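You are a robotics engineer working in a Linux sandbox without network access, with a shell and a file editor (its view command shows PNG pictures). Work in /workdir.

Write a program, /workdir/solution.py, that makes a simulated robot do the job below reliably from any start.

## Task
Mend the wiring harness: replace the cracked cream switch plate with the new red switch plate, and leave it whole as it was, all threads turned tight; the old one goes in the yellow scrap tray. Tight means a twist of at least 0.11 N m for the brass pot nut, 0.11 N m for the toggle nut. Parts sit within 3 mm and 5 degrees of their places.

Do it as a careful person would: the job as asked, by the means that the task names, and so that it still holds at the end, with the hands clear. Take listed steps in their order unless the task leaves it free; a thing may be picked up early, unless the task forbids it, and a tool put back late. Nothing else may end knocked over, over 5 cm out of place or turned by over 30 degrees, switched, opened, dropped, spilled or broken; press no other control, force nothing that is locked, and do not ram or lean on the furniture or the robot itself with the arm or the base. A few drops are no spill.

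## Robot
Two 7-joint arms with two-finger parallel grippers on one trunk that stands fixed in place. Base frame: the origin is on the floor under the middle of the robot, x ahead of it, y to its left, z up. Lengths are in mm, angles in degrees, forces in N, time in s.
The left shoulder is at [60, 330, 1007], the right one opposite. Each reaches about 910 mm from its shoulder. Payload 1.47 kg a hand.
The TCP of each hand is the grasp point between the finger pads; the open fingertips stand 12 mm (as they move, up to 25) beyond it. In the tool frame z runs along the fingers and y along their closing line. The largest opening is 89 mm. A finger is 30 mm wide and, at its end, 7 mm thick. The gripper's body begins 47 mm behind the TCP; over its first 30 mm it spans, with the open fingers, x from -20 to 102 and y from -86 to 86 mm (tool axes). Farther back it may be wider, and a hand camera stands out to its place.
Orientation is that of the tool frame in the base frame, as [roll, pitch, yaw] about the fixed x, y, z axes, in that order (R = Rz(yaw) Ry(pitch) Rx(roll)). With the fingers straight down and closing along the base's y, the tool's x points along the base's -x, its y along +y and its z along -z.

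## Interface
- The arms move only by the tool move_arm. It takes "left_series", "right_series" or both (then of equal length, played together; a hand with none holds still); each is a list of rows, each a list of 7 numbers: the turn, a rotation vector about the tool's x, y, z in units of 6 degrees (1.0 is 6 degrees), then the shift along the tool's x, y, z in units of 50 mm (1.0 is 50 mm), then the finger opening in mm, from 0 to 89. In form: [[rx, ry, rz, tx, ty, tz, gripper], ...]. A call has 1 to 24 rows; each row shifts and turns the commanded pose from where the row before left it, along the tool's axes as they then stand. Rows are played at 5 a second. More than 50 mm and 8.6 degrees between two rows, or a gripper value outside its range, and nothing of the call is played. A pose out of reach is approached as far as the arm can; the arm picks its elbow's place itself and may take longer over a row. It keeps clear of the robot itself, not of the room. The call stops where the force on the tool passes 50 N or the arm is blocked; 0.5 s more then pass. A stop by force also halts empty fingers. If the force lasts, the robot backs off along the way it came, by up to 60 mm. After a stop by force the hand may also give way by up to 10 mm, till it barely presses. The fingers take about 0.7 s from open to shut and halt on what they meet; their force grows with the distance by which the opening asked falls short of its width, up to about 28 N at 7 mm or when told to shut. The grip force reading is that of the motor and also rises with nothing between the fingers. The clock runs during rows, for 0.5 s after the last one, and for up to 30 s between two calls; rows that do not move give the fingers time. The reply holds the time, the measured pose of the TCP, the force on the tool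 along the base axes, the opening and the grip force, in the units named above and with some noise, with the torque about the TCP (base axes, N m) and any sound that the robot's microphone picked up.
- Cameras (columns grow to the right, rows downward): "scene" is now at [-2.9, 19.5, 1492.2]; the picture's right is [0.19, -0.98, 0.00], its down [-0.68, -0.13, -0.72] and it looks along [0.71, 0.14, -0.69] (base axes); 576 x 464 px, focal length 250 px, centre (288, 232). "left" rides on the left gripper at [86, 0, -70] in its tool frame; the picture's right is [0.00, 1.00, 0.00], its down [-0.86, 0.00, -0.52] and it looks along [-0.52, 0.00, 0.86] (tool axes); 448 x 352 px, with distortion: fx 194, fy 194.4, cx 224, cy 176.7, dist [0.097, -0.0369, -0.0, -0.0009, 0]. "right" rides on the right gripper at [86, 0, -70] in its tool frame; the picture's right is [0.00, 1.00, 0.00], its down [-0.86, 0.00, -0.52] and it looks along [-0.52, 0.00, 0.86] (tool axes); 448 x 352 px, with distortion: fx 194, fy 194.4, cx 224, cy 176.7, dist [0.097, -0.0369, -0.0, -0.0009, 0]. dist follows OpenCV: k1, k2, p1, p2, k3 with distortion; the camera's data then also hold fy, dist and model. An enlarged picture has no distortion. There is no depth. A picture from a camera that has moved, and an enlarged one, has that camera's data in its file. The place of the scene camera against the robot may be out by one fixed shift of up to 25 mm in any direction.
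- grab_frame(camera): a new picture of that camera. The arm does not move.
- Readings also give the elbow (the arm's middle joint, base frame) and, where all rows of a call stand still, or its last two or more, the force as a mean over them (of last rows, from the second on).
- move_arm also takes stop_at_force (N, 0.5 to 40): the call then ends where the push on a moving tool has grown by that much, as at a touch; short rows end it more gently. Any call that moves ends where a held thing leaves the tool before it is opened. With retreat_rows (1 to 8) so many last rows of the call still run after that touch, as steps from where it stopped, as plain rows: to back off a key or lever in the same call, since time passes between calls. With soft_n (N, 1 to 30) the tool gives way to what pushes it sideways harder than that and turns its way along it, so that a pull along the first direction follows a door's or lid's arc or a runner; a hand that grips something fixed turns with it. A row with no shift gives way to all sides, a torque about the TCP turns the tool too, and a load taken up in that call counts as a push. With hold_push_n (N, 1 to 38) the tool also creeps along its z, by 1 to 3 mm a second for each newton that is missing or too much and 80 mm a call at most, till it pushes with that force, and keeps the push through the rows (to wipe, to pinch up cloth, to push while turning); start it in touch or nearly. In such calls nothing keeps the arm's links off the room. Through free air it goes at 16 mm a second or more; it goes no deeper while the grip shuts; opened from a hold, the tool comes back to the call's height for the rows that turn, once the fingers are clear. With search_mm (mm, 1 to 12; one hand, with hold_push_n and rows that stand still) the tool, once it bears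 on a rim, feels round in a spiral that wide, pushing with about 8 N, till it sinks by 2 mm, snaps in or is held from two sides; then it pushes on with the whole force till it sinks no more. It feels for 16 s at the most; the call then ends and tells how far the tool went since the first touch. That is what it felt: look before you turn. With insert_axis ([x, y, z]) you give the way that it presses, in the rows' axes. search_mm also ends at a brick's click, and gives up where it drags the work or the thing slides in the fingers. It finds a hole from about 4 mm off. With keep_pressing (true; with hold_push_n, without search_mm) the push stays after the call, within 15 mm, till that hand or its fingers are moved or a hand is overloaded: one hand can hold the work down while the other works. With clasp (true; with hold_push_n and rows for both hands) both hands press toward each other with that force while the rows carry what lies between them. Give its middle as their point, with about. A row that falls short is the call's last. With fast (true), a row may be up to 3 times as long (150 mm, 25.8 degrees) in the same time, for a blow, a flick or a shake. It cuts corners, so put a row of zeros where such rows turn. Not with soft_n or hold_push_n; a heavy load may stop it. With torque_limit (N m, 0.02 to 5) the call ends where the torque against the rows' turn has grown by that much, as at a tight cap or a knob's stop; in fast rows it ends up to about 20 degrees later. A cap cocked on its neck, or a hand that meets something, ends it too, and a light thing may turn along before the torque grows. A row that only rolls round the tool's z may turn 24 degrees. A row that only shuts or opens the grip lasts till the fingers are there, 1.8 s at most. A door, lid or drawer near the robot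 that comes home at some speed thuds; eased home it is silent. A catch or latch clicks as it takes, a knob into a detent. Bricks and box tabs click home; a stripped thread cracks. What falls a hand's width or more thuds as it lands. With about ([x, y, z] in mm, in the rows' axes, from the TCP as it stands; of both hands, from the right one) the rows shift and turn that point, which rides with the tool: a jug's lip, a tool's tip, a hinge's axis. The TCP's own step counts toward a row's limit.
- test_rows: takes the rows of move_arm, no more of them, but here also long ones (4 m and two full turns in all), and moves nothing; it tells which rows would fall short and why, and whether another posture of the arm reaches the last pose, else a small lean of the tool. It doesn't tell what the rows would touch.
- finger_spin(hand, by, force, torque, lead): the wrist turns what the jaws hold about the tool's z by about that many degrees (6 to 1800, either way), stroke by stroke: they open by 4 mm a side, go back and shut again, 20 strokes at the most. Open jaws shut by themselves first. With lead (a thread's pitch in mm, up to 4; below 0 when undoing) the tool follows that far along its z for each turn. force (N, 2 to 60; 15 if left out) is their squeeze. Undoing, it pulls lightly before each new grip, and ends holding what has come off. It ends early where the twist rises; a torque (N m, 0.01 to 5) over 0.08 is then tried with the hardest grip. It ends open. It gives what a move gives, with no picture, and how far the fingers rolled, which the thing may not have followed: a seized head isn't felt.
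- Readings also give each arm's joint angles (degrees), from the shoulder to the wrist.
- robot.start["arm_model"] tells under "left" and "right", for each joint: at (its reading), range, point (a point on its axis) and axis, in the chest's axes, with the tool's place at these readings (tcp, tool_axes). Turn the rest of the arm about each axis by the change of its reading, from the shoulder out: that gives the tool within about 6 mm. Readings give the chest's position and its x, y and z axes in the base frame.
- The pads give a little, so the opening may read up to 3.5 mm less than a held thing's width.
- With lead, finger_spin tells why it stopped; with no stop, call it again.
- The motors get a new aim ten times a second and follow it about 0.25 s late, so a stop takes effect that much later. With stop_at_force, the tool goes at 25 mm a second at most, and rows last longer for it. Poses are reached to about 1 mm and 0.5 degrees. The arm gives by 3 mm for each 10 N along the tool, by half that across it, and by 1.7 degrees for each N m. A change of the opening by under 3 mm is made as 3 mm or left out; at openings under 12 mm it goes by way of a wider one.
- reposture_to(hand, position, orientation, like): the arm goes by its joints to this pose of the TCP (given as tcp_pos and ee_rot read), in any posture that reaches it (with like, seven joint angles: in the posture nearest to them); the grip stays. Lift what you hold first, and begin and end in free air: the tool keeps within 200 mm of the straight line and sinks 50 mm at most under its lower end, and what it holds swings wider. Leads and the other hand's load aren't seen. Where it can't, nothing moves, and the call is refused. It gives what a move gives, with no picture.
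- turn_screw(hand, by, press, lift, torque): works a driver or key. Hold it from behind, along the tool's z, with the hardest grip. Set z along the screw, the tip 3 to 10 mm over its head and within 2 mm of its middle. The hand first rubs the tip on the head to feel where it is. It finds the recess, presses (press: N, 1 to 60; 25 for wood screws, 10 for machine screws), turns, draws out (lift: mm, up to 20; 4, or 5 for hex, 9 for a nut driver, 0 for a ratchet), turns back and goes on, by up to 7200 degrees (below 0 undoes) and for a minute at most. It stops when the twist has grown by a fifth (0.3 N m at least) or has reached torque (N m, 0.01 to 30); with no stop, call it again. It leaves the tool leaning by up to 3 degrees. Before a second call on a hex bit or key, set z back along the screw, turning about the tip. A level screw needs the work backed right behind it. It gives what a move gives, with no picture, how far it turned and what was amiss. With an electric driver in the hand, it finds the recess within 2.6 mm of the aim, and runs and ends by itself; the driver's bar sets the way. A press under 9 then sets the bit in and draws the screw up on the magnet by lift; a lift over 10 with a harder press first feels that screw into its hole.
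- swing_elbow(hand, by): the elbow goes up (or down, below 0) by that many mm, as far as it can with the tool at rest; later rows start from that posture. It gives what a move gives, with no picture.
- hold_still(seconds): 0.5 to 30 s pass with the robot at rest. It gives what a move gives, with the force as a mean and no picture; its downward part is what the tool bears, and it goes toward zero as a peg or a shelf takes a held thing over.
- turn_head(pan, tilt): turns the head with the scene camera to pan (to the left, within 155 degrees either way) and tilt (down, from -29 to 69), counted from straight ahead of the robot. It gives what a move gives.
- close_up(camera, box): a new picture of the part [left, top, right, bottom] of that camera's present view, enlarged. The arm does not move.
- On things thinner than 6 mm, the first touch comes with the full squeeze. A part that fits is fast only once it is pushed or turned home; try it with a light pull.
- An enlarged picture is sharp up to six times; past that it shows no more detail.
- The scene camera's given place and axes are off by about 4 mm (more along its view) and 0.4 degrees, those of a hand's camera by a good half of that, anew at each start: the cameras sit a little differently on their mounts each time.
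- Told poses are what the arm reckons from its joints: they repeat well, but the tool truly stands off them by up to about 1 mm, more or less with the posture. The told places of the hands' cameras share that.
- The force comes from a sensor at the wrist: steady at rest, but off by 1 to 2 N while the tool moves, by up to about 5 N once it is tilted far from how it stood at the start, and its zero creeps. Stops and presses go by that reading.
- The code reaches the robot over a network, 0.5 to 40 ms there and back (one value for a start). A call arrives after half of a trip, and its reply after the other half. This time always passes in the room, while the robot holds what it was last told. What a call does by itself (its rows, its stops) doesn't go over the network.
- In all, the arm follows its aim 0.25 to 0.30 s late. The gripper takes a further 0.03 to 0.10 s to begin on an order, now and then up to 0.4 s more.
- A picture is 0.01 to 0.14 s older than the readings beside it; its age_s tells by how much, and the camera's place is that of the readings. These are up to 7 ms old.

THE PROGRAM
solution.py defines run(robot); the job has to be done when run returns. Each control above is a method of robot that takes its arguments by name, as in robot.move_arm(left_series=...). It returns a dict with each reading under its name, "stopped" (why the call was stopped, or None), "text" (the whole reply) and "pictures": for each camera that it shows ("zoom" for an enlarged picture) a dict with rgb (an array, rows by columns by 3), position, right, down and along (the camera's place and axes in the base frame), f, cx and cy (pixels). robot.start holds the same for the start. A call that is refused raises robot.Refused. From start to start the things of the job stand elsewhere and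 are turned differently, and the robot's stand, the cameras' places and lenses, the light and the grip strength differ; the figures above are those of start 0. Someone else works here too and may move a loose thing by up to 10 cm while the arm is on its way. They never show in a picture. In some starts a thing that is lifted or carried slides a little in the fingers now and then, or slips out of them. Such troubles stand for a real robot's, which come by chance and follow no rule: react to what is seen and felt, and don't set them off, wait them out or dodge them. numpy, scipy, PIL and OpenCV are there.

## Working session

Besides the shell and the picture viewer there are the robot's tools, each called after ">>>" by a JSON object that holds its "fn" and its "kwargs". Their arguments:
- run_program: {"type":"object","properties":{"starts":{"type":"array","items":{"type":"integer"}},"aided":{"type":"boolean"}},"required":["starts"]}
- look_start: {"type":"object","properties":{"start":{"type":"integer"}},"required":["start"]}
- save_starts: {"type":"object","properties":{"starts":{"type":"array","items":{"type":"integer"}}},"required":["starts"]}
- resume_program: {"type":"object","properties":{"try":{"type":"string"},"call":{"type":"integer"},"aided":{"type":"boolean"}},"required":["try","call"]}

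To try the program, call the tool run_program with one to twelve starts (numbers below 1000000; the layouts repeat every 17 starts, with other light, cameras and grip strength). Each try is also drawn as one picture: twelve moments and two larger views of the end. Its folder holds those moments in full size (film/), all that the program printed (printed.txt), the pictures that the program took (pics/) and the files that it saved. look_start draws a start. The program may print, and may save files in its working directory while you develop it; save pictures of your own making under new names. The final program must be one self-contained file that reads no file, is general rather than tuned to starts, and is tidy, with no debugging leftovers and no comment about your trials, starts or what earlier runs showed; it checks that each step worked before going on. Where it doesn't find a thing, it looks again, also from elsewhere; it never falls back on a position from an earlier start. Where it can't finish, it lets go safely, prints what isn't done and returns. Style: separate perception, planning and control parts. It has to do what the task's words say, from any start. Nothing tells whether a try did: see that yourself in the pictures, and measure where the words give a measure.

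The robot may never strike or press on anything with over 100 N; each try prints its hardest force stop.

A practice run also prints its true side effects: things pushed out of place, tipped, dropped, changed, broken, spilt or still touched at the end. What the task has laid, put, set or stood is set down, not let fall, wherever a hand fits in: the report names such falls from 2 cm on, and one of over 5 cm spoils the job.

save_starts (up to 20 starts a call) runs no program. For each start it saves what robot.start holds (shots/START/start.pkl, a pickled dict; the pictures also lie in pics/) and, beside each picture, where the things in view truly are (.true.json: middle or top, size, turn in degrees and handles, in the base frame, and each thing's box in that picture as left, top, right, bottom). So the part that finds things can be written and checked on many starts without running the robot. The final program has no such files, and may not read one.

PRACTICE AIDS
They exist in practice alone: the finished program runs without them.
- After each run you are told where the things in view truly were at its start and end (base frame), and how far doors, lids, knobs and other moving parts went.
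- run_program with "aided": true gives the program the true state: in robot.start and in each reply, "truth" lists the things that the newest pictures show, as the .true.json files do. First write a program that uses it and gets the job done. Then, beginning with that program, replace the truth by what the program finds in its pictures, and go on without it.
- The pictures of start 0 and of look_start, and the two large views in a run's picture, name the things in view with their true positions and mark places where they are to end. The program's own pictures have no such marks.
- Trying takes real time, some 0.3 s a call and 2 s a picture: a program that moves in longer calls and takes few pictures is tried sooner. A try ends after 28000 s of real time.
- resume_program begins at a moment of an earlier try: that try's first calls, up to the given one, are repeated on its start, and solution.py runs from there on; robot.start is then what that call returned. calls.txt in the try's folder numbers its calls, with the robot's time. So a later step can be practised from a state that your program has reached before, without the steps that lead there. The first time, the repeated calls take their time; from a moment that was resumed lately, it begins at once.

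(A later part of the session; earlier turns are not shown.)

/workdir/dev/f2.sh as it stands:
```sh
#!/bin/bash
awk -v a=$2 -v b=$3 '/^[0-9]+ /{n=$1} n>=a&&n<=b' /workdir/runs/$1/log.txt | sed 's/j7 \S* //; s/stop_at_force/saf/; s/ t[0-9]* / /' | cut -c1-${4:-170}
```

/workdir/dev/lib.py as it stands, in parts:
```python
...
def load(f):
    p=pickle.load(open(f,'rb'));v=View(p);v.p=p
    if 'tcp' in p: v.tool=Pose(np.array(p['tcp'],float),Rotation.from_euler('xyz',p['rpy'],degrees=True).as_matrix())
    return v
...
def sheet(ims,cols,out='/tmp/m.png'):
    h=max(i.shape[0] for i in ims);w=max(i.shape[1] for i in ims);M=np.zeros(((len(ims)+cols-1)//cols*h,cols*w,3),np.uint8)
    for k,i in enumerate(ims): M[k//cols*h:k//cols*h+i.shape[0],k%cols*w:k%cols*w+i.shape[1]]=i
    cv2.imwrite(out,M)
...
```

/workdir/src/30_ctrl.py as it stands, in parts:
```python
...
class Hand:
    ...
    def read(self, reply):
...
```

>>> {"fn": "run_program", "kwargs": {"starts": [0,1,2,4,6,9,13,14], "aided": true}}

```text
start 0: the program ran to its end; ended at 1634 s after 1108 calls; force stops 0; side effects: none; picture: runs/051_start0/film.png
truly, at the start (base frame, mm): new red switch plate middle [706.0, 0.0, 916.0], turned -79.0 degrees; black dress washer middle [590.0, -10.0, 946.0], turned -90.0 degrees; black dress washer middle [590.0, -64.0, 946.0], turned -90.0 degrees; dome knob middle [590.0, -10.0, 964.0], turned -90.0 degrees; dome knob middle [590.0, -64.0, 964.0], turned -90.0 degrees; toggle nut middle [590.0, 46.0, 947.0], turned -90.0 degrees; cracked cream switch plate middle [590.0, -10.0, 943.0], turned -90.0 degrees; scrap top [636.0, 183.0, 904.0], turned -88.0 degrees; yellow scrap tray middle [636.0, 183.0, 912.0], turned -88.0 degrees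; harness holder middle [590.0, -10.0, 935.0], turned -90.0 degrees; peg board middle [652.0, -188.0, 910.0], turned -90.0 degrees
truly, at the end (base frame, mm): new red switch plate middle [587.0, -10.0, 943.0], turned -91.0 degrees; black dress washer middle [586.0, -10.0, 946.0], turned -92.0 degrees; black dress washer middle [587.0, -64.0, 946.0], turned 97.0 degrees; brass pot nut middle [587.0, -10.0, 951.0], turned 89.0 degrees; dome knob middle [587.0, -10.0, 964.0], turned -90.0 degrees; dome knob middle [587.0, -64.0, 964.0], turned -96.0 degrees; toggle nut middle [587.0, 46.0, 947.0], turned -133.0 degrees; cracked cream switch plate middle [637.0, 183.0, 905.0], turned 3.0 degrees; scrap top [636.0, 183.0, 904.0], turned -88.0 degrees
truly, parts that move: buffing wheel turns from 0 (shut) to 360 (open) degrees: 0 at the start, 0 to 0 on the way, 0 at the end; cleaner lid turns from 0 (shut) to 105 (open) degrees: -0 at the start, -0 to -0 on the way, -0 at the end
28 take off a knob: take_hold.<locals>.fake() missing 1 required positional argument: 'force'
49 take off a knob: take_hold.<locals>.fake() missing 1 required positional argument: 'force'
114 take off a brass pot nut: take_hold.<locals>.fake() missing 1 required positional argument
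188 take off a brass pot nut: take_hold.<locals>.fake() missing 1 required positional argument
256 take off a toggle nut: take_hold.<locals>.fake() missing 1 required positional argument: '
280 take off a washer: take_hold.<locals>.fake() missing 1 required positional argument: 'forc
304 take off a washer: take_hold.<locals>.fake() missing 1 required positional argument: 'forc
1108 Done.
clock 1634.1

start 1: the program ran to its end; ended at 1658 s after 1115 calls; force stops 0; side effects: none; picture: runs/051_start1/film.png
truly, at the start (base frame, mm): new red switch plate middle [553.0, -14.0, 916.0], turned -85.0 degrees; black dress washer middle [440.0, -10.0, 946.0], turned -90.0 degrees; black dress washer middle [440.0, -64.0, 946.0], turned -90.0 degrees; brass pot nut middle [440.0, -10.0, 951.0], turned -90.0 degrees; dome knob middle [440.0, -10.0, 964.0], turned -90.0 degrees; brass pot nut middle [440.0, -64.0, 951.0], turned -90.0 degrees; dome knob middle [440.0, -64.0, 964.0], turned -90.0 degrees; toggle nut middle [440.0, 46.0, 947.0], turned -90.0 degrees; cracked cream switch plate middle [440.0, -10.0, 943.0], turned -90.0 degrees; scrap top [529.0, 167.0, 904.0], turned -83.0 degrees; yellow scrap tray middle [529.0, 167.0, 912.0], turned -83.0 degrees; harness holder middle [440.0, -10.0, 935.0], turned -90.0 degrees; peg board middle [502.0, -188.0, 910.0], turned -90.0 degrees; plate rest middle [579.0, -12.0, 907.0], turned -85.0 degrees; dull control plate middle [690.0, 80.0, 901.0], turned -95.0 degrees
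truly, at the end (base frame, mm): new red switch plate middle [439.0, -9.0, 943.0], turned -90.0 degrees; black dress washer middle [438.0, -8.0, 946.0], turned -91.0 degrees; black dress washer middle [438.0, -63.0, 946.0], turned -91.0 degrees; brass pot nut middle [438.0, -9.0, 951.0], turned 48.0 degrees; dome knob middle [438.0, -9.0, 964.0], turned -74.0 degrees; brass pot nut middle [438.0, -63.0, 951.0], turned 179.0 degrees; dome knob middle [438.0, -63.0, 964.0], turned -142.0 degrees; toggle nut middle [439.0, 47.0, 947.0], turned 92.0 degrees; cracked cream switch plate middle [526.0, 164.0, 905.0], turned 10.0 degrees; scrap top [529.0, 166.0, 904.0], turned -83.0 degrees; peg board middle [502.0, -188.0, 910.0], turned -90.0 degrees; yellow scrap tray middle [529.0, 166.0, 912.0], turned -83.0 degrees
truly, parts that move: cleaner start key slides from 0 (shut) to 2 (open) mm: -0 at the start, -0 to -0 on the way, -0 at the end; buffer power key slides from 0 (shut) to 2 (open) mm: -0 at the start, -0 to -0 on the way, -0 at the end
27 take off a knob: take_hold.<locals>.fake() missing 1 required positional argument: 'force'
48 take off a knob: take_hold.<locals>.fake() missing 1 required positional argument: 'force'
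112 take off a brass pot nut: take_hold.<locals>.fake() missing 1 required positional argument
176 take off a brass pot nut: take_hold.<locals>.fake() missing 1 required positional argument
240 take off a toggle nut: take_hold.<locals>.fake() missing 1 required positional argument: '
264 take off a washer: take_hold.<locals>.fake() missing 1 required positional argument: 'forc
288 take off a washer: take_hold.<locals>.fake() missing 1 required positional argument: 'forc
965 put back a knob: the fingers do not get down round the knob
1115 Done.
clock 1658.2

start 2: the program ran to its end; ended at 1728 s after 1147 calls; force stops 0; side effects: none; picture: runs/051_start2/film.png
truly, at the start (base frame, mm): new red switch plate middle [648.0, -107.0, 916.0], turned -97.0 degrees; black dress washer middle [540.0, -110.0, 946.0], turned -90.0 degrees; black dress washer middle [540.0, -164.0, 946.0], turned -90.0 degrees; dome knob middle [540.0, -110.0, 964.0], turned -90.0 degrees; brass pot nut middle [540.0, -164.0, 951.0], turned -90.0 degrees; dome knob middle [540.0, -164.0, 964.0], turned -90.0 degrees; toggle nut middle [540.0, -54.0, 947.0], turned -90.0 degrees; cracked cream switch plate middle [540.0, -110.0, 943.0], turned -90.0 degrees; scrap top [600.0, 82.0, 904.0], turned -87.0 degrees; harness holder middle [540.0, -110.0, 935.0], turned -90.0 degrees; peg board middle [602.0, -288.0, 910.0], turned -90.0 degrees; yellow scrap tray middle [600.0, 82.0, 912.0], turned -87.0 degrees; plate rest middle [674.0, -110.0, 907.0], turned -97.0 degrees
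truly, at the end (base frame, mm): new red switch plate middle [537.0, -112.0, 943.0], turned -91.0 degrees; black dress washer middle [538.0, -112.0, 946.0], turned -88.0 degrees; black dress washer middle [537.0, -166.0, 946.0], turned -78.0 degrees; brass pot nut middle [537.0, -112.0, 951.0], turned -137.0 degrees; dome knob middle [537.0, -112.0, 964.0], turned -99.0 degrees; brass pot nut middle [537.0, -166.0, 951.0], turned 130.0 degrees; dome knob middle [537.0, -166.0, 964.0], turned -97.0 degrees; toggle nut middle [537.0, -56.0, 947.0], turned 93.0 degrees; cracked cream switch plate middle [600.0, 83.0, 905.0], turned 3.0 degrees; scrap top [600.0, 82.0, 904.0], turned -87.0 degrees; peg board middle [602.0, -288.0, 910.0], turned -90.0 degrees; harness holder middle [537.0, -112.0, 935.0], turned -90.0 degrees
truly, parts that move: cleaner start key slides from 0 (shut) to 2 (open) mm: -0 at the start, -0 to -0 on the way, -0 at the end; buffing wheel turns from 0 (shut) to 360 (open) degrees: 0 at the start, 0 to 0 on the way, 0 at the end
25 take off a knob: take_hold.<locals>.fake() missing 1 required positional argument: 'force'
46 take off a knob: take_hold.<locals>.fake() missing 1 required positional argument: 'force'
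108 take off a brass pot nut: take_hold.<locals>.fake() missing 1 required positional argument
172 take off a brass pot nut: take_hold.<locals>.fake() missing 1 required positional argument
240 take off a toggle nut: take_hold.<locals>.fake() missing 1 required positional argument: '
264 take off a washer: take_hold.<locals>.fake() missing 1 required positional argument: 'forc
288 take off a washer: take_hold.<locals>.fake() missing 1 required positional argument: 'forc
1147 Done.
clock 1727.9

start 4: the program ran to its end; ended at 2120 s after 1328 calls; force stops 0; side effects: none; picture: runs/051_start4/film.png
truly, at the start (base frame, mm): new red switch plate middle [590.0, -75.0, 916.0], turned -78.0 degrees; black dress washer middle [490.0, -60.0, 946.0], turned -90.0 degrees; black dress washer middle [490.0, -114.0, 946.0], turned -90.0 degrees; dome knob middle [490.0, -60.0, 964.0], turned -90.0 degrees; dome knob middle [490.0, -114.0, 964.0], turned -90.0 degrees; toggle nut middle [490.0, -4.0, 947.0], turned -90.0 degrees; cracked cream switch plate middle [490.0, -60.0, 943.0], turned -90.0 degrees; scrap top [536.0, 127.0, 904.0], turned -77.0 degrees; yellow scrap tray middle [536.0, 127.0, 912.0], turned -77.0 degrees; harness holder middle [490.0, -60.0, 935.0], turned -90.0 degrees; peg board middle [552.0, -238.0, 910.0], turned -90.0 degrees; plate rest middle [616.0, -69.0, 907.0], turned -78.0 degrees
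truly, at the end (base frame, mm): new red switch plate middle [491.0, -61.0, 943.0], turned -90.0 degrees; black dress washer middle [491.0, -61.0, 946.0], turned 50.0 degrees; black dress washer middle [491.0, -115.0, 946.0], turned -76.0 degrees; brass pot nut middle [491.0, -61.0, 951.0], turned -133.0 degrees; dome knob middle [491.0, -61.0, 964.0], turned -44.0 degrees; dome knob middle [491.0, -115.0, 964.0], turned 73.0 degrees; toggle nut middle [490.0, -5.0, 947.0], turned 91.0 degrees; cracked cream switch plate middle [536.0, 124.0, 905.0], turned 13.0 degrees; scrap top [536.0, 127.0, 904.0], turned -77.0 degrees; peg board middle [552.0, -238.0, 910.0], turned -90.0 degrees; yellow scrap tray middle [536.0, 127.0, 912.0], turned -77.0 degrees
truly, parts that move: buffing wheel turns from 0 (shut) to 360 (open) degrees: 0 at the start, 0 to 0 on the way, 0 at the end; cleaner start key slides from 0 (shut) to 2 (open) mm: -0 at the start, -0 to -0 on the way, -0 at the end; cleaner lid turns from 0 (shut) to 105 (open) degrees: -0 at the start, -0 to -0 on the way, -0 at the end
28 take off a knob: take_hold.<locals>.fake() missing 1 required positional argument: 'force'
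49 take off a knob: take_hold.<locals>.fake() missing 1 required positional argument: 'force'
53 take off a knob: it slipped out of the fingers
73 take off a knob: it slipped out of the fingers
128 take off a knob: it slipped out of the fingers
258 take off a brass pot nut: take_hold.<locals>.fake() missing 1 required positional argument
324 take off a brass pot nut: take_hold.<locals>.fake() missing 1 required positional argument
388 take off a toggle nut: take_hold.<locals>.fake() missing 1 required positional argument: '
412 take off a washer: take_hold.<locals>.fake() missing 1 required positional argument: 'forc
436 take off a washer: take_hold.<locals>.fake() missing 1 required positional argument: 'forc
695 put back a brass pot nut: it slipped out of the fingers
1282 put back a knob: it slipped out of the fingers
1328 Done.
clock 2120.2

start 6: the program ran to its end; ended at 1811 s after 1197 calls; force stops 0; side effects: none; picture: runs/051_start6/film.png
truly, at the start (base frame, mm): new red switch plate middle [744.0, -71.0, 916.0], turned -83.0 degrees; black dress washer middle [640.0, -60.0, 946.0], turned -90.0 degrees; black dress washer middle [640.0, -114.0, 946.0], turned -90.0 degrees; dome knob middle [640.0, -60.0, 964.0], turned -90.0 degrees; dome knob middle [640.0, -114.0, 964.0], turned -90.0 degrees; toggle nut middle [640.0, -4.0, 947.0], turned -90.0 degrees; cracked cream switch plate middle [640.0, -60.0, 943.0], turned -90.0 degrees; scrap top [702.0, 116.0, 904.0], turned -90.0 degrees
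truly, at the end (base frame, mm): new red switch plate middle [637.0, -62.0, 943.0], turned -91.0 degrees; black dress washer middle [637.0, -62.0, 946.0], turned -85.0 degrees; brass pot nut middle [636.0, -62.0, 951.0], turned -136.0 degrees; dome knob middle [636.0, -62.0, 964.0], turned -89.0 degrees; dome knob middle [636.0, -116.0, 964.0], turned 73.0 degrees; toggle nut middle [637.0, -6.0, 947.0], turned 91.0 degrees; cracked cream switch plate middle [701.0, 117.0, 905.0], turned 0.0 degrees; scrap top [702.0, 116.0, 904.0], turned -90.0 degrees
truly, parts that move: buffing wheel turns from 0 (shut) to 360 (open) degrees: 0 at the start, 0 to 0 on the way, 0 at the end
26 take off a knob: take_hold.<locals>.fake() missing 1 required positional argument: 'force'
47 take off a knob: take_hold.<locals>.fake() missing 1 required positional argument: 'force'
112 take off a brass pot nut: take_hold.<locals>.fake() missing 1 required positional argument
176 take off a brass pot nut: take_hold.<locals>.fake() missing 1 required positional argument
242 take off a toggle nut: take_hold.<locals>.fake() missing 1 required positional argument: '
266 take off a washer: take_hold.<locals>.fake() missing 1 required positional argument: 'forc
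290 take off a washer: take_hold.<locals>.fake() missing 1 required positional argument: 'forc
1197 Done.
clock 1810.7

start 9: the program ran to its end; ended at 957 s after 500 calls; force stops 0; side effects: none; picture: runs/051_start9/film.png
truly, at the start (base frame, mm): new red switch plate middle [726.0, -8.0, 916.0], turned -94.0 degrees; black dress washer middle [640.0, -10.0, 946.0], turned -90.0 degrees; black dress washer middle [640.0, -64.0, 946.0], turned -90.0 degrees; dome knob middle [640.0, -10.0, 964.0], turned -90.0 degrees; dome knob middle [640.0, -64.0, 964.0], turned -90.0 degrees; toggle nut middle [640.0, 46.0, 947.0], turned -90.0 degrees; cracked cream switch plate middle [640.0, -10.0, 943.0], turned -90.0 degrees; scrap top [683.0, 174.0, 904.0], turned -84.0 degrees; harness holder middle [640.0, -10.0, 935.0], turned -90.0 degrees; yellow scrap tray middle [683.0, 174.0, 912.0], turned -84.0 degrees; peg board middle [702.0, -188.0, 910.0], turned -90.0 degrees
truly, at the end (base frame, mm): new red switch plate middle [726.0, -8.0, 916.0], turned -94.0 degrees; black dress washer middle [640.0, -10.0, 946.0], turned -90.0 degrees; black dress washer middle [653.0, -312.0, 912.0], turned -122.0 degrees; brass pot nut middle [703.0, -371.0, 902.0], turned -67.0 degrees; dome knob middle [699.0, -323.0, 909.0], turned -106.0 degrees; brass pot nut middle [648.0, -371.0, 902.0], turned -68.0 degrees; dome knob middle [647.0, -323.0, 909.0], turned -90.0 degrees; toggle nut middle [578.0, 30.0, 903.0], turned 101.0 degrees; cracked cream switch plate middle [640.0, -10.0, 943.0], turned -90.0 degrees; scrap top [683.0, 174.0, 904.0], turned -84.0 degrees
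truly, parts that move: cleaner lid turns from 0 (shut) to 105 (open) degrees: -0 at the start, -0 to -0 on the way, -0 at the end
25 take off a knob: take_hold.<locals>.fake() missing 1 required positional argument: 'force'
46 take off a knob: take_hold.<locals>.fake() missing 1 required positional argument: 'force'
50 take off a knob: it slipped out of the fingers
197 take off a brass pot nut: take_hold.<locals>.fake() missing 1 required positional argument
263 take off a brass pot nut: take_hold.<locals>.fake() missing 1 required positional argument
344 take off a toggle nut: take_hold.<locals>.fake() missing 1 required positional argument: '
370 take off a washer: take_hold.<locals>.fake() missing 1 required positional argument: 'forc
376 take off a washer: it slipped out of the fingers
437 take off a washer: the washer is not to be found
495 take off a washer: the washer is not to be found
500 Not done: take off a washer; take off a washer; lay the old plate in the tray; fit the new
clock 957.2

start 13: the program ran to its end; ended at 1669 s after 1059 calls; force stops 0; side effects: none; picture: runs/051_start13/film.png
truly, at the start (base frame, mm): new red switch plate middle [554.0, -119.0, 916.0], turned -80.0 degrees; black dress washer middle [440.0, -110.0, 946.0], turned -90.0 degrees; black dress washer middle [440.0, -164.0, 946.0], turned -90.0 degrees; dome knob middle [440.0, -110.0, 964.0], turned -90.0 degrees; brass pot nut middle [440.0, -164.0, 951.0], turned -90.0 degrees; dome knob middle [440.0, -164.0, 964.0], turned -90.0 degrees; toggle nut middle [440.0, -54.0, 947.0], turned -90.0 degrees; cracked cream switch plate middle [440.0, -110.0, 943.0], turned -90.0 degrees; scrap top [505.0, 73.0, 904.0], turned -93.0 degrees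; harness holder middle [440.0, -110.0, 935.0], turned -90.0 degrees; yellow scrap tray middle [505.0, 73.0, 912.0], turned -93.0 degrees; peg board middle [502.0, -288.0, 910.0], turned -90.0 degrees; plate rest middle [579.0, -114.0, 907.0], turned -80.0 degrees
truly, at the end (base frame, mm): new red switch plate middle [438.0, -112.0, 943.0], turned -91.0 degrees; black dress washer middle [438.0, -112.0, 946.0], turned -80.0 degrees; black dress washer middle [438.0, -166.0, 946.0], turned -104.0 degrees; brass pot nut middle [438.0, -112.0, 951.0], turned 94.0 degrees; dome knob middle [438.0, -112.0, 964.0], turned -109.0 degrees; brass pot nut middle [437.0, -166.0, 951.0], turned 3.0 degrees; dome knob middle [437.0, -166.0, 964.0], turned -104.0 degrees; toggle nut middle [438.0, -56.0, 947.0], turned 48.0 degrees; cracked cream switch plate middle [503.0, 73.0, 905.0], turned -2.0 degrees; scrap top [505.0, 73.0, 904.0], turned -93.0 degrees; peg board middle [502.0, -288.0, 910.0], turned -90.0 degrees; harness holder middle [438.0, -112.0, 935.0], turned -91.0 degrees
truly, parts that move: cleaner start key slides from 0 (shut) to 2 (open) mm: -0 at the start, -0 to -0 on the way, -0 at the end; buffing wheel turns from 0 (shut) to 360 (open) degrees: 0 at the start, 0 to 0 on the way, 0 at the end
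25 take off a knob: take_hold.<locals>.fake() missing 1 required positional argument: 'force'
46 take off a knob: take_hold.<locals>.fake() missing 1 required positional argument: 'force'
108 take off a brass pot nut: take_hold.<locals>.fake() missing 1 required positional argument
172 take off a brass pot nut: take_hold.<locals>.fake() missing 1 required positional argument
236 take off a toggle nut: take_hold.<locals>.fake() missing 1 required positional argument: '
260 take off a washer: take_hold.<locals>.fake() missing 1 required positional argument: 'forc
284 take off a washer: take_hold.<locals>.fake() missing 1 required positional argument: 'forc
1059 Done.
clock 1669.1

start 14: the program ran to its end; ended at 1654 s after 1089 calls; force stops 0; side effects: none; picture: runs/051_start14/film.png
truly, at the start (base frame, mm): new red switch plate middle [709.0, -159.0, 916.0], turned -93.0 degrees; black dress washer middle [590.0, -160.0, 946.0], turned -90.0 degrees; black dress washer middle [590.0, -214.0, 946.0], turned -90.0 degrees; dome knob middle [590.0, -160.0, 964.0], turned -90.0 degrees; dome knob middle [590.0, -214.0, 964.0], turned -90.0 degrees; toggle nut middle [590.0, -104.0, 947.0], turned -90.0 degrees; cracked cream switch plate middle [590.0, -160.0, 943.0], turned -90.0 degrees; scrap top [681.0, 30.0, 904.0], turned -91.0 degrees; harness holder middle [590.0, -160.0, 935.0], turned -90.0 degrees; peg board middle [652.0, -338.0, 910.0], turned -90.0 degrees
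truly, at the end (base frame, mm): new red switch plate middle [588.0, -160.0, 943.0], turned -90.0 degrees; black dress washer middle [587.0, -161.0, 946.0], turned -90.0 degrees; black dress washer middle [587.0, -214.0, 946.0], turned -133.0 degrees; brass pot nut middle [587.0, -161.0, 951.0], turned 28.0 degrees; dome knob middle [587.0, -161.0, 964.0], turned -106.0 degrees; dome knob middle [587.0, -215.0, 964.0], turned -97.0 degrees; toggle nut middle [587.0, -105.0, 947.0], turned 6.0 degrees; cracked cream switch plate middle [679.0, 26.0, 905.0], turned 2.0 degrees; scrap top [681.0, 29.0, 904.0], turned -91.0 degrees
truly, parts that move: buffing wheel turns from 0 (shut) to 360 (open) degrees: 0 at the start, 0 to 0 on the way, 0 at the end
26 take off a knob: take_hold.<locals>.fake() missing 1 required positional argument: 'force'
47 take off a knob: take_hold.<locals>.fake() missing 1 required positional argument: 'force'
112 take off a brass pot nut: take_hold.<locals>.fake() missing 1 required positional argument
177 take off a brass pot nut: take_hold.<locals>.fake() missing 1 required positional argument
245 take off a toggle nut: take_hold.<locals>.fake() missing 1 required positional argument: '
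269 take off a washer: take_hold.<locals>.fake() missing 1 required positional argument: 'forc
291 take off a washer: take_hold.<locals>.fake() missing 1 required positional argument: 'forc
379 put back a washer: it slipped out of the fingers
1037 put back a knob: it slipped out of the fingers
1089 Done.
clock 1654.4
```

```bash
cd /workdir; dev/f2.sh 051_start9 368 440 190 | grep -v "^[0-9]* pic" | head -90
```

```text
368 r7 {'saf': 2.0} [640.0, -64.8, 968.9] [-179.9, 0.1, 89.8] F [0.0, -0.2, 0.4] Tz 0.01 op 31.6 0.0
     >> stopped in row 5 (right hand): touch
369 r1  [639.9, -64.6, 970.0] [-179.9, 0.1, 89.8] F [0.3, -0.5, 0.1] Tz 0.01 op 31.6 0.1
370 r1  [639.8, -64.7, 970.1] [-179.9, 0.1, 89.8] F [-0.2, -0.5, 0.1] Tz 0.01 op 26.0 26.9
     TRUTH drewas[640,-64,946]/-91/0
Traceback (most recent call last):
  File "solution.py", line 1753, in attempt
    step(*arguments)
    ~~~~^^^^^^^^^^^^
  File "solution.py", line 1861, in take_off
    self.pull_off(part, layout.seat(part))
    ~~~~~~~~~~~~~^^^^^^^^^^^^^^^^^^^^^^^^^
  File "solution.py", line 1851, in pull_off
    self.pick(part, Pose(seat), tool, part.post_opening)
    ~~~~~~~~~^^^^^^^^^^^^^^^^^^^^^^^^^^^^^^^^^^^^^^^^^^^
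  File "solution.py", line 1812, in pick
    self.take_hold(part, pose)
    ~~~~~~~~~~~~~~^^^^^^^^^^^^
  File "solution.py", line 2156, in take_hold
    try:_th(job,part,pose)
        ~~~^^^^^^^^^^^^^^^
  File "solution.py", line 1795, in take_hold
    self.hand.lift(self.clear_level(self.hand))
    ~~~~~~~~~~~~~~^^^^^^^^^^^^^^^^^^^^^^^^^^^^^
TypeError: take_hold.<locals>.fake() missing 1 required positional argument: 'force'

PRINT 370 take off a washer: take_hold.<locals>.fake() missing 1 required positional argument: 'forc
371 r1  [639.8, -64.7, 970.1] [-179.9, 0.1, 89.8] F [0.1, -0.3, 0.2] Tz 0.01 op 26.0 26.4
372 r6 {'saf': 8.0} [640.1, -64.8, 982.1] [-180.0, 0.1, 89.8] F [-0.2, 0.0, -0.3] Tz 0.0 op 26.0 26.7
     TRUTH drewas[640,-64,959]/-91/0
373 r4 {'saf': 8.0} [639.9, -64.7, 999.6] [-179.9, 0.1, 89.9] F [0.0, -0.5, -0.3] Tz 0.01 op 26.0 26.8
     TRUTH drewas[640,-64,976]/-91/0
374 r1  [639.6, -65.1, 1006.6] [-179.9, 0.2, 89.8] F [0.0, -0.2, -0.4] Tz 0.0 op 26.0 27.1
     TRUTH drewas[640,-64,983]/-91/0
375 r2  [639.7, -65.0, 1006.9] [-179.9, 0.1, 89.8] F [0.3, -0.2, -0.2] Tz 0.0 op 26.0 27.0
376 r11  [646.2, -373.8, 1006.6] [-179.9, 0.1, 89.8] F [0.4, 0.0, -0.2] Tz 0.01 op 0.0 22.2
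     >> stopped in row 9 (right hand): the held thing left the tool
     TRUTH drewas[653,-312,912]/-122/63
PRINT 376 take off a washer: it slipped out of the fingers
377 r1  [646.2, -373.6, 1006.6] [-179.9, 0.1, 89.8] F [0.3, 0.0, -0.1] Tz 0.01 op 0.0 21.8
378 r1  [646.2, -373.6, 1006.6] [-179.9, 0.1, 89.8] F [0.3, 0.1, 0.0] Tz 0.01 op 8.0 0.1
379 r3  [646.9, -428.0, 1032.1] [179.9, -0.1, 90.1] F [0.0, -0.4, 0.3] Tz 0.0 op 88.4 0.1
     TRUTH potnut[648,-371,902]/-68/0
  ALIKE 380 7s [ 701 -319  903]/59/0.59 [ 705 -370  903]/59/0.55 [ 649 -320  936]/59/0.55 [ 650 -370  903]/30/0.52 [ 576 -328  936]/59/0.31 [ 669 -316  904]/89/0.26
381 r24  [650.3, -335.0, 1010.3] [-179.8, 0.2, -96.1] F [0.1, -0.1, 0.2] Tz 0.01 op 88.4 0.1
382 r5  [650.8, -318.8, 1006.4] [-179.9, 0.1, -127.4] F [0.4, -0.3, -0.2] Tz 0.01 op 88.4 0.0
384 r11  [650.9, -319.0, 1006.7] [-179.8, 0.1, -47.3] F [-0.2, 0.1, -0.1] Tz 0.01 op 88.4 0.0
  LOC 385 washer [ 647.55 -319.86  902.4 ] tilt 8 dir 61 q0.40
386 r18  [701.0, -373.7, 1032.6] [-179.9, 0.1, -179.9] F [0.3, 0.0, 0.3] Tz 0.01 op 88.4 0.1
     TRUTH potnut[703,-371,902]/-67/0
  ALIKE 387 7s [ 700 -320  903]/59/0.62 [ 646 -325  903]/29/0.57 [ 645 -369  903]/29/0.57 [ 698 -369  903]/30/0.52 [ 724 -307  904]/89/0.18 [ 660 -310  904]/89/0.18
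388 r24  [591.3, -374.1, 1032.5] [-179.9, -0.1, -0.1] F [0.0, -0.4, 0.1] Tz 0.0 op 88.4 0.0
  ALIKE 389 6s [ 703 -323  903]/29/0.69 [ 649 -320  903]/59/0.59 [ 705 -370  903]/59/0.54 [ 644 -369  903]/59/0.53 [ 566 -313  937]/89/0.41 [ 556 -331  937]/89/0.39
390 r11  [548.5, -303.3, 1007.2] [-179.7, 0.1, -72.5] F [0.2, -0.2, 0.2] Tz 0.01 op 88.4 0.1
392 r24  [548.6, -303.4, 1007.1] [180.0, 0.0, 114.5] F [0.2, 0.1, -0.2] Tz 0.0 op 88.4 0.1
393 r4  [548.5, -302.9, 1007.1] [180.0, 0.0, 137.7] F [-0.1, -0.4, 0.2] Tz 0.0 op 88.4 0.0
  LOC 394 washer [ 550.98 -306.39  919.4 ] tilt 83 dir 180 q0.13
395 r24  [540.3, -320.0, 1007.4] [-179.7, -0.1, -49.5] F [0.5, -0.1, 0.1] Tz 0.01 op 88.4 0.1
396 r4  [538.9, -322.3, 1007.4] [-179.8, -0.1, -72.6] F [0.2, 0.1, 0.0] Tz 0.0 op 88.4 0.1
398 r24  [539.1, -322.6, 1007.4] [179.8, -0.1, 114.0] F [-0.2, 0.2, -0.1] Tz 0.0 op 88.4 0.2
399 r4  [539.1, -322.5, 1007.4] [179.7, -0.1, 137.4] F [0.3, 0.0, -0.6] Tz 0.0 op 88.4 0.1
  LOC 400 washer [ 549.88 -318.66  919.88] tilt 86 dir 180 q0.12
401 r8  [646.5, -559.1, 1032.7] [180.0, 0.0, 90.1] F [0.0, -0.3, 0.2] Tz 0.0 op 88.4 0.0
  ALIKE 402 6s [ 576 -458  936]/59/0.39 [ 572 -577  937]/89/0.28 [ 572 -551  937]/89/0.24 [ 574 -487  936]/59/0.23 [ 560 -534  904]/89/0.22 [ 579 -593  903]/29/0.20
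403 r24  [578.4, -474.2, 1011.0] [-180.0, 0.0, -101.4] F [0.1, -0.7, 0.0] Tz 0.0 op 88.4 0.0
404 r6  [564.5, -457.1, 1006.1] [-179.9, 0.0, -141.4] F [0.1, -0.6, -0.3] Tz 0.0 op 88.4 0.1
406 r11  [564.5, -457.0, 1006.2] [-180.0, 0.0, -61.2] F [0.1, -0.2, -0.3] Tz 0.0 op 88.4 0.1
  LOC 407 washer [ 567.01 -454.44  917.72] tilt 77 dir 180 q0.12
408 r20  [646.8, -298.3, 1031.3] [180.0, 0.0, 90.2] F [-0.3, -0.1, -0.2] Tz 0.0 op 88.4 0.0
  ALIKE 409 6s [ 651 -316  903]/59/0.50 [ 626 -218  936]/59/0.46 [ 696 -326  903]/59/0.46 [ 673 -219  936]/30/0.39 [ 729 -229  937]/89/0.34 [ 593 -194  936]/30/0.34
410 r24  [651.7, -308.6, 1009.5] [-179.9, 0.0, -96.2] F [0.1, -0.2, 0.1] Tz 0.0 op 88.4 0.1
411 r5  [652.3, -310.5, 1006.2] [-179.9, 0.0, -127.0] F [0.0, -0.4, -0.3] Tz 0.0 op 88.4 0.1
413 r12  [652.6, -310.5, 1005.7] [-179.9, -0.1, -46.9] F [0.3, -0.1, -0.1] Tz 0.0 op 88.4 0.2
  LOC 414 washer [ 646.62 -320.73  902.94] tilt 36 dir -104 q0.41
415 r13  [625.0, -220.3, 1006.0] [-179.9, 0.0, -136.2] F [0.4, -0.1, 0.0] Tz 0.0 op 88.4 0.0
417 r12  [625.4, -220.0, 1006.2] [-179.9, -0.1, -56.4] F [0.2, -0.5, -0.1] Tz 0.0 op 88.4 0.2
  LOC 418 washer [ 628.37 -213.37  906.85] tilt 87 dir -112 q0.20
419 r9  [679.1, -220.1, 1006.2] [179.9, -0.2, -114.4] F [-0.2, -0.5, -0.2] Tz 0.0 op 88.4 0.0
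421 r11  [678.6, -219.9, 1006.0] [-179.9, 0.0, -34.6] F [0.3, 0.0, -0.3] Tz 0.0 op 88.4 0.0
  LOC 422 washer [ 673.84 -224.86  917.11] tilt 59 dir -3 q0.21
423 r17  [495.9, -428.7, 1031.1] [-179.8, -0.2, 90.0] F [0.3, -0.3, -0.3] Tz 0.0 op 88.4 0.0
  ALIKE 424 5s [ 543 -329  936]/59/0.43 [ 411 -315  903]/59/0.33 [ 543 -365  936]/59/0.30 [ 526 -461  937]/89/0.30 [ 524 -429  937]/89/0.29 [ 543 -416  936]/59/0.28
425 r24  [541.6, -346.7, 1012.1] [-179.9, -0.2, -101.8] F [-0.2, 0.1, -0.4] Tz 0.0 op 88.4 0.0
426 r7  [553.1, -327.0, 1007.5] [180.0, 0.1, -149.6] F [-0.1, -0.2, -0.1] Tz 0.0 op 88.4 0.1
428 r12  [553.2, -326.9, 1007.0] [-179.9, 0.2, -69.6] F [-0.2, -0.5, -0.4] Tz 0.0 op 88.4 0.0
  LOC 429 washer [ 549.31 -323.33  917.53] tilt 87 dir -1 q0.12
430 r21  [712.9, -417.4, 1033.7] [179.9, -0.3, 89.7] F [0.0, -0.1, -0.1] Tz 0.0 op 88.4 0.2
431 r reposture_to  [712.5, -418.0, 1032.4] [-180.0, 0.0, 89.9] F [-0.3, -0.4, 0.0] Tz 0.0 op 88.4 0.1
     TRUTH potnut[703,-371,902]/-67/0
  ALIKE 432 6s [ 870 -447  903]/29/0.49 [ 857 -328  937]/89/0.45 [ 878 -435  936]/29/0.44 [ 707 -372  903]/59/0.44 [ 833 -444  936]/59/0.33 [ 867 -306  903]/59/0.24
```

```bash
cd /workdir; grep "PRINT\|LOC" runs/051_start4/log.txt | grep -v missing | cut -c1-110 | head -60; dev/f2.sh 051_start1 950 972 170
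```

```text
PRINT 53 take off a knob: it slipped out of the fingers
  LOC 61 knob [ 539.48 -176.55  909.82] tilt 90 dir -112 q0.76
PRINT 73 take off a knob: it slipped out of the fingers
  LOC 82 knob [ 524.57 -413.69  909.69] tilt 90 dir -99 q0.59
  LOC 117 knob [ 547.26 -384.34  909.39] tilt 179 dir 103 q0.77
PRINT 128 take off a knob: it slipped out of the fingers
  LOC 139 knob [ 547.23 -383.46  909.29] tilt 179 dir 103 q0.77
  LOC 168 knob [ 546.5  -381.69  909.61] tilt 90 dir 87 q0.63
PRINT 531 put back a washer: (over 16)
PRINT 597 put back a washer: (beside)
  LOC 607 washer [484.37 -89.23 946.74] tilt 0 dir 97 q0.85
PRINT 644 put back a brass pot nut: (beside)
  LOC 655 brass pot nut [ 490.71 -164.97  908.12] tilt 51 dir -91 q0.87
  LOC 682 brass pot nut [ 598.83 -373.96  902.79] tilt 0 dir -120 q0.93
PRINT 695 put back a brass pot nut: it slipped out of the fingers
  LOC 706 brass pot nut [ 523.73 -197.49  910.6 ] tilt 0 dir -48 q0.84
PRINT 818 brass pot nut: tight with 0.19 N m
PRINT 840 put back a brass pot nut: (over 14)
PRINT 949 brass pot nut: tight with 0.21 N m
  LOC 965 toggle nut [ 610.34 -497.83  903.24] tilt 1 dir -63 q0.93
PRINT 986 put back a toggle nut: (over 4)
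PRINT 1099 toggle nut: tight with 0.20 N m
PRINT 1120 put back a knob: (beside)
  LOC 1131 knob [ 482.34 -199.73  919.12] tilt 148 dir -98 q0.70
  LOC 1161 knob [ 496.99 -376.48  909.94] tilt 91 dir 89 q0.61
PRINT 1232 put back a knob: (beside)
  LOC 1242 knob [492.86 -92.34 953.57] tilt 179 dir 178 q0.76
  LOC 1270 knob [ 494.23 -382.19  909.51] tilt 90 dir 85 q0.69
PRINT 1282 put back a knob: it slipped out of the fingers
  LOC 1293 knob [ 494.1  -324.98  909.24] tilt 1 dir -109 q0.79
PRINT 1328 Done.
950 r1  [439.0, -72.3, 1007.6] [-179.9, 0.0, 90.0] F [0.3, 0.1, 0.4] Tz 0.01 op 0.0 21.2
951 r1  [439.0, -72.3, 1007.6] [-179.9, 0.0, 90.0] F [0.2, 0.1, 0.4] Tz 0.01 op 7.9 0.0
952 r2  [437.8, -72.1, 1007.6] [-179.9, 0.0, 89.9] F [0.3, 0.1, 0.4] Tz 0.01 op 88.8 0.0
953 pic right
  SEE sight_part_on_post search [439.12 -62.36 955.15] yaw 0.0 [ 0.01  1.05 -0.  ] q0.25
954 r3  [439.9, -127.4, 1032.3] [-179.9, 0.0, 89.9] F [0.3, 0.3, 0.3] Tz 0.01 op 88.8 0.1
955 pic right
  ALIKE 955 7s [437 -67 903]/0/0.94 [ 456 -121  903]/0/0.79 [423 -47 903]/0/0.58 [454 -49 903]/0/0.57 [ 427 -135  936]/0/0.54 [475 -94 912]/89/0.51
956 r24  [454.8, -119.5, 1007.5] [179.8, 0.0, -98.0] F [0.3, 0.1, 0.5] Tz 0.01 op 88.8 0.1
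957 r2  [456.6, -119.1, 1007.8] [179.9, 0.0, -105.8] F [0.3, 0.1, 0.4] Tz 0.01 op 88.8 0.1
958 pic right
959 r12  [456.1, -119.6, 1007.3] [179.8, 0.1, -25.7] F [0.3, 0.1, 0.4] Tz 0.01 op 88.8 0.0
960 pic right
  LOC 960 knob [ 456.58 -122.93  909.34] tilt 0 dir 35 q0.92
961 r16  [456.1, -123.3, 1007.1] [179.8, 0.1, 89.9] F [0.4, 0.2, 0.5] Tz 0.01 op 28.8 0.0
962 r10 {'saf': 5.0} [455.9, -122.8, 961.9] [179.9, 0.1, 89.8] F [0.3, 0.1, 0.4] Tz 0.02 op 28.8 0.1
963 r2  [456.0, -122.9, 962.2] [179.8, 0.1, 89.8] F [0.3, 0.2, 0.4] Tz 0.02 op 28.8 0.1
964 r reposture_to  [456.0, -122.9, 962.1] [179.8, 0.1, 89.8] F [0.3, 0.2, 0.4] Tz 0.01 op 28.8 0.1
965 r12 {'saf': 3.0} [456.9, -122.8, 934.9] [179.9, 0.1, 89.8] F [0.1, 0.1, 1.1] Tz 0.02 op 28.8 0.6
     >> stopped in row 12 (right hand): touch
PRINT 965 put back a knob: the fingers do not get down round the knob
966 r1  [456.8, -122.8, 934.8] [179.9, 0.1, 89.8] F [0.3, 0.3, 0.4] Tz 0.01 op 36.7 0.1
967 r3  [456.6, -123.3, 964.7] [179.9, 0.1, 89.8] F [0.1, 0.2, 0.1] Tz 0.01 op 36.7 0.1
968 r3  [456.7, -122.8, 1007.3] [179.9, 0.1, 89.8] F [0.3, 0.4, 0.5] Tz 0.01 op 36.7 0.1
969 r2  [456.4, -122.9, 1007.2] [179.9, 0.1, 89.8] F [0.2, 0.4, 0.3] Tz 0.02 op 28.8 0.1
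970 pic right
  SEE sight_part search [ 456.43 -122.56  900.69] yaw 0.0 [0. 0. 0.] q0.98
971 r9  [456.3, -122.5, 1007.3] [179.8, 0.1, 150.0] F [0.3, 0.1, 0.4] Tz 0.01 op 28.8 0.0
972 r9 {'saf': 5.0} [456.0, -122.6, 962.4] [179.9, 0.1, 150.0] F [0.3, 0.3, 0.6] Tz 0.01 op 28.8 0.0
```

```bash
cd /workdir; python3 -c "
exec(open('dev/lib.py').read())
ims=[cv2.imread('runs/051_start9/l%04d.jpg'%n) for n in (385,414)]
ims.append(np.hstack([load('runs/051_start9/p%04d.pkl'%n).rgb[...,::-1].astype(np.uint8) for n in (380,409)]))
sheet(ims,1)"; cat src/24_cams.py | sed -n 1,200p
```

```text
# ======================================================================================================
# Perception: the cameras
# ======================================================================================================

class BenchMap:
    """A picture of the head's camera laid out on the bench, with its colours counted from the bench's grey."""

    CELL = 3.0

    def __init__(self, view):
        self.view = view
        xs, ys = np.arange(280.0, 960.0, self.CELL), np.arange(-600.0, 600.0, self.CELL)
        self.points = np.dstack([*np.meshgrid(xs, ys, indexing="ij"), np.full((len(xs), len(ys)), BENCH_HEIGHT + 5)])
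        pixels = view.project(self.points)
        self.seen = view.shows(pixels)
        red, green, blue = np.moveaxis(np.log(view.sample(cv2.GaussianBlur(view.rgb, None, 0.7), pixels) + 4), 2, 0)
        colours = np.dstack([red - green, blue - green, green])
        dark = colours[self.seen & (green <= np.median(green[self.seen]))]
        grey = np.median(dark, axis=0)
        for _ in range(8):
            grey = np.average(dark, axis=0, weights=np.exp(-(((dark - grey) / [0.1, 0.1, 0.3]) ** 2).sum(axis=1)))
        self.red, self.blue, self.light = np.moveaxis(colours - grey, 2, 0)
        self.yellow = (self.blue < -0.6) & (np.abs(self.red) < 0.45) & (self.light > 0.6)

    def patches(self, mask, length, width, height):
        """The best few poses of oblongs of this size in a mask, at a height over the bench."""
        ticks = self.CELL * np.arange(-45, 46)
        cells = np.dstack([*np.meshgrid(ticks, ticks, indexing="ij"), np.zeros((91, 91))])
        yaws, scores, image = np.arange(0.0, 180.0, 6.0), [], (mask & self.seen).astype(np.float32)
        for yaw in yaws:
            outside = (np.abs(cells @ yawed(yaw))[..., :2] - [length / 2, width / 2]).max(axis=2)
            inside, band = outside < 0, (outside > 5) & (outside < 20)
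            kernel = inside / inside.sum() - band / band.sum()
            scores.append(cv2.filter2D(image, -1, kernel, borderType=cv2.BORDER_CONSTANT))
        score, yaw = np.max(scores, axis=0), yaws[np.argmax(scores, axis=0)]
        poses = []
        while len(poses) < 4 and score.max() > 0.12:
            cell = np.unravel_index(score.argmax(), score.shape)
            poses.append(Pose(self.view.at_height(self.points[cell], BENCH_HEIGHT + height), yawed(yaw[cell])))
            score[np.linalg.norm(self.points - self.points[cell], axis=2) < length / 2] = 0.0
        return poses

    def find(self, shape, poses):
        turned = [pose.turned(yaw) for pose in poses for yaw in (-3, 3)]
        match = turned and search(self.view, shape, turned, 18.0, 2.0, [4, 4, 8, 0, 0, 3])
        return match.pose if match and match.quality > 0.5 else None

    def holder(self, shape):
        blue = (self.red < -0.11) & (self.blue > 0.03) & (self.light > 0.1)
        return self.find(shape, [pose.raised(36.0) for pose in self.patches(blue, 200.0, 84.0, 8.0)])

    def new_plate(self):
        red = (self.red > 0.55) & (self.blue > -0.35)
        return self.find(PLATE, self.patches(red, PLATE_LENGTH - 6, PLATE_WIDTH - 4, REST_HEIGHT)[:1])

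    def tray(self):
        return self.find(TRAY, [pose.raised(-12.0) for pose in self.patches(self.yellow, 208.0, 84.0, 12.0)[:1]])

    def peg_board(self):
        wood = (self.red > 0.08) & (self.blue < -0.15) & (self.light > 0.8)
        return self.find(BOARD, self.patches(wood & ~self.yellow, 204.0, 92.0, BOARD_HEIGHT)[:1])

    def floor_plan(self, holder, known):
        """For each point: how far the bare bench round the holder reaches, and whether an unknown thing covers it."""
        plain = self.seen & (np.hypot(self.red, self.blue) < 0.15) & (np.abs(self.light) < 0.45)
        areas, _ = ndimage.label(ndimage.binary_opening(plain))
        near = np.abs(holder.local(self.points)[..., :2] / [115.0, 57.0]).max(axis=2) < 1
        bare = np.isin(areas, areas[near & (areas > 0)])
        room = self.CELL * ndimage.distance_transform_edt(np.pad(bare, 1))[1:-1, 1:-1]
        behind_front_edge = np.maximum.accumulate(bare, axis=0)
        self.view.hide(known)
        unknown = ndimage.binary_erosion(self.view.shows(self.view.project(self.points)), iterations=4)
        return room.ravel(), (behind_front_edge & unknown & ~bare).ravel()


class HandCamera:
    """Takes enlarged pictures with a hand's camera, and corrects them for how it sits on its mount."""

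    def __init__(self, robot, side, tool):
        self.robot, self.side = robot, side
        self.frame = View(robot.grab_frame(camera=side)["pictures"][side])
        self.told_mount = self.mount = self.frame.eye.seen_from(tool)
        self.calibrated = False

    def look(self, tool, offset, opening, points):
        """A picture that just holds the points, with the gripper left out. The tool is offset from its told place."""
        self.frame.eye = tool.carrying(self.mount)
        size, pixels = self.frame.size, self.frame.project(points)
        low, high = np.clip(pixels.min(axis=0) - 4, 0, size), np.clip(pixels.max(axis=0) + 4, 0, size)
        half = size / 2 * np.clip(((high - low) / size).max(), 1 / 6, 1.0)
        middle = np.clip((low + high) / 2, half, size - half)
        window = [float(v) for v in np.clip(np.concatenate([middle - half, middle + half]), 0, np.tile(size, 2))]
        view = View(self.robot.close_up(camera=self.side, box=window)["pictures"]["zoom"])
        view.tool = Pose(offset).carrying(view.eye).carrying(self.told_mount.inverse())
        view.eye = view.tool.carrying(self.mount)
        view.hide(gripper_shape(opening).placed(view.tool))
        return view

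    def calibrate(self, sightings, shape):
        """From pictures of a level thing taken half a turn apart: corrects the mount and gives the thing's pose."""
        views = [view for view, _ in sightings]
        level = Pose(np.mean([pose.pos for _, pose in sightings], axis=0), yawed(sightings[0][1].yaw))
        shift = Pose(np.mean([(pose.pos - level.pos) @ view.tool.axes for view, pose in sightings], axis=0) * [1, 1, 0])

        def unknowns(change):
            return level.nudged([*change[:3], 0, 0, change[3]]), shift.nudged([*change[4:6], 0, *change[6:], 0])

        def poses(change):
            thing, error = unknowns(change)
            return [view.tool.carrying(error).carrying(thing.seen_from(view.tool)) for view in views]

        thing, error = unknowns(align(views, shape, poses, [3, 3, 3, 1, 3, 3, 0.2, 0.2], 4.0))
        self.mount = self.mount.seen_from(error)
        return thing

    def correct_height(self, seen, felt):
        """Ends the calibration with the heights at which a thing was seen and felt."""
        self.mount, self.calibrated = Pose(self.mount.pos + (seen - felt) * UP, self.mount.axes), True


def surroundings(shape, pose, margin):
    """Points round a thing, for a picture with a margin."""
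    corners = pose.place(shape.corners[::4])
    return np.vstack([corners + [x, y, 0.0] for x in (-margin, margin) for y in (-margin, margin)])


def find_oblong(view, outline, details, poses, reach, leeway):
    """Finds a thing by its outline, and tells by its details which way round it lies."""
    match = search(view, outline, poses, reach, 1.0 if reach < 15 else 2.0, leeway)
    end = max((0, 180), key=lambda end: fit(view, details, match.pose.turned(end), [0.3, 0.3, 0.3, 0, 0, 0.1]).quality)
    pose = fit(view, outline + details, match.pose.turned(end), leeway, 3.0).pose
    return rate(view, outline, pose)


def locate_part(views, kind, middles, last_axis):
    """How a part lies, at any tilt. Its ends are hard to tell apart, so the way in which it last pointed counts too."""
    leeway, middle = [2, 2, 2, 8, 8, 0], middles.mean(axis=0)
    match = locate(views, kind.shape, kind.poses_about(middle), middles - middle, leeway)
    ends = match, fit_to_all(views, kind.shape, kind.end_for_end(match.pose), leeway)
    if kind.two_faced:
        return min(ends, key=lambda end: end.pose.tilt)
    return max(ends, key=lambda end: end.quality + 0.1 * end.pose.axes[:2, 2] @ last_axis[:2])


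def plate_poses(middle, yaws, pitches=(0,), rolls=(0,)):
    return [Pose(middle, tipped(yaw, pitch) @ turn([roll, 0.0, 0.0])) for yaw, pitch, roll in box(yaws, pitches, rolls)]


def spot_plate(view, middle, yaw, is_red):
    """The rough pose of a red or cream plate near a place, in a wide picture; None if there is none."""
    poses = [pose for height in (4.0, 30.0, 60.0)
             for pose in plate_poses(middle + height * UP, yaw + np.arange(-60, 61, 4), rolls=(0, -45, 45))]
    for match in scan(view, PLATE, poses, 96.0, 4.0, wary=True):
        red, blue = view.tint(match.pose.place(box(np.arange(-75.0, 76.0, 10.0), (-12.0, 12.0), (0.0,))))
        if red > 0.4 if is_red else abs(red) < 0.25 and blue < -0.15:
            return match.pose
    return None


def locate_plate(views, rough, middles):
    """How a plate lies, at any tilt and either way round."""
    leeway, middle = [2, 2, 2, 6, 3, 2], np.mean(middles, axis=0)
    poses = plate_poses(middle, rough.yaw + np.array([-6, -3, 0, 3, 6]), np.arange(-30, 31, 6), np.arange(-60, 61, 20))
    pose = locate(views, PLATE, poses, middles - middle, leeway).pose
    return ranked(fit_to_all(views, PLATE + HOLES, pose.turned(end), leeway) for end in (0, 180))[0]


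def steadied(view, shape, match, expected):
    """A picture tells a plate's depth and tilt poorly: the expected ones are taken if they match about as well."""
    if abs(match.pose.pos[2] - expected.pos[2]) > 4.5 or match.pose.seen_from(expected).tilt > 4.0:
        return match
    axes = yawed(match.pose.yaw - expected.yaw) @ expected.axes
    steady = fit(view, shape, Pose(view.at_height(match.pose.pos, expected.pos[2]), axes), [1, 1, 0, 0, 0, 0.5])
    return steady if steady.quality > match.quality - 0.04 else match


def held_pose(view, shape, taken, is_round):
    """Where a thing lies in the fingers, in the tool frame. Since it was taken it can have slid and turned.

    A bevel makes a round part look smaller and so lower than it is: low matches have to be clearly better.
    """
    start, spin = view.tool.carrying(taken), 0.0 if is_round else 0.7
    starts = [start.nudged([0, 0, z, 0, tilt, 0]) for z in (3, 0, -3, -7) for tilt in (0, -12, 12, -24, 24)]
    unmoved = search(view, shape, [start], 4.0, 0.5, [1, 0.7, 0, 2, 0, spin]).pose
    leeway = [2, 0.7, 2, 2, 6, spin]
    matches = candidates(view, shape, starts, 8.0, 0.7, leeway) + [fit(view, shape, unmoved, leeway, 3.0)]
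    if is_round:
        match = max(matches, key=lambda match: match.quality - 0.03 * max(start.pos[2] - match.pose.pos[2], 0.0))
    else:
        match = steadied(view, shape, ranked(matches)[0], start)
    return Match(match.pose.seen_from(view.tool), match.quality)
```

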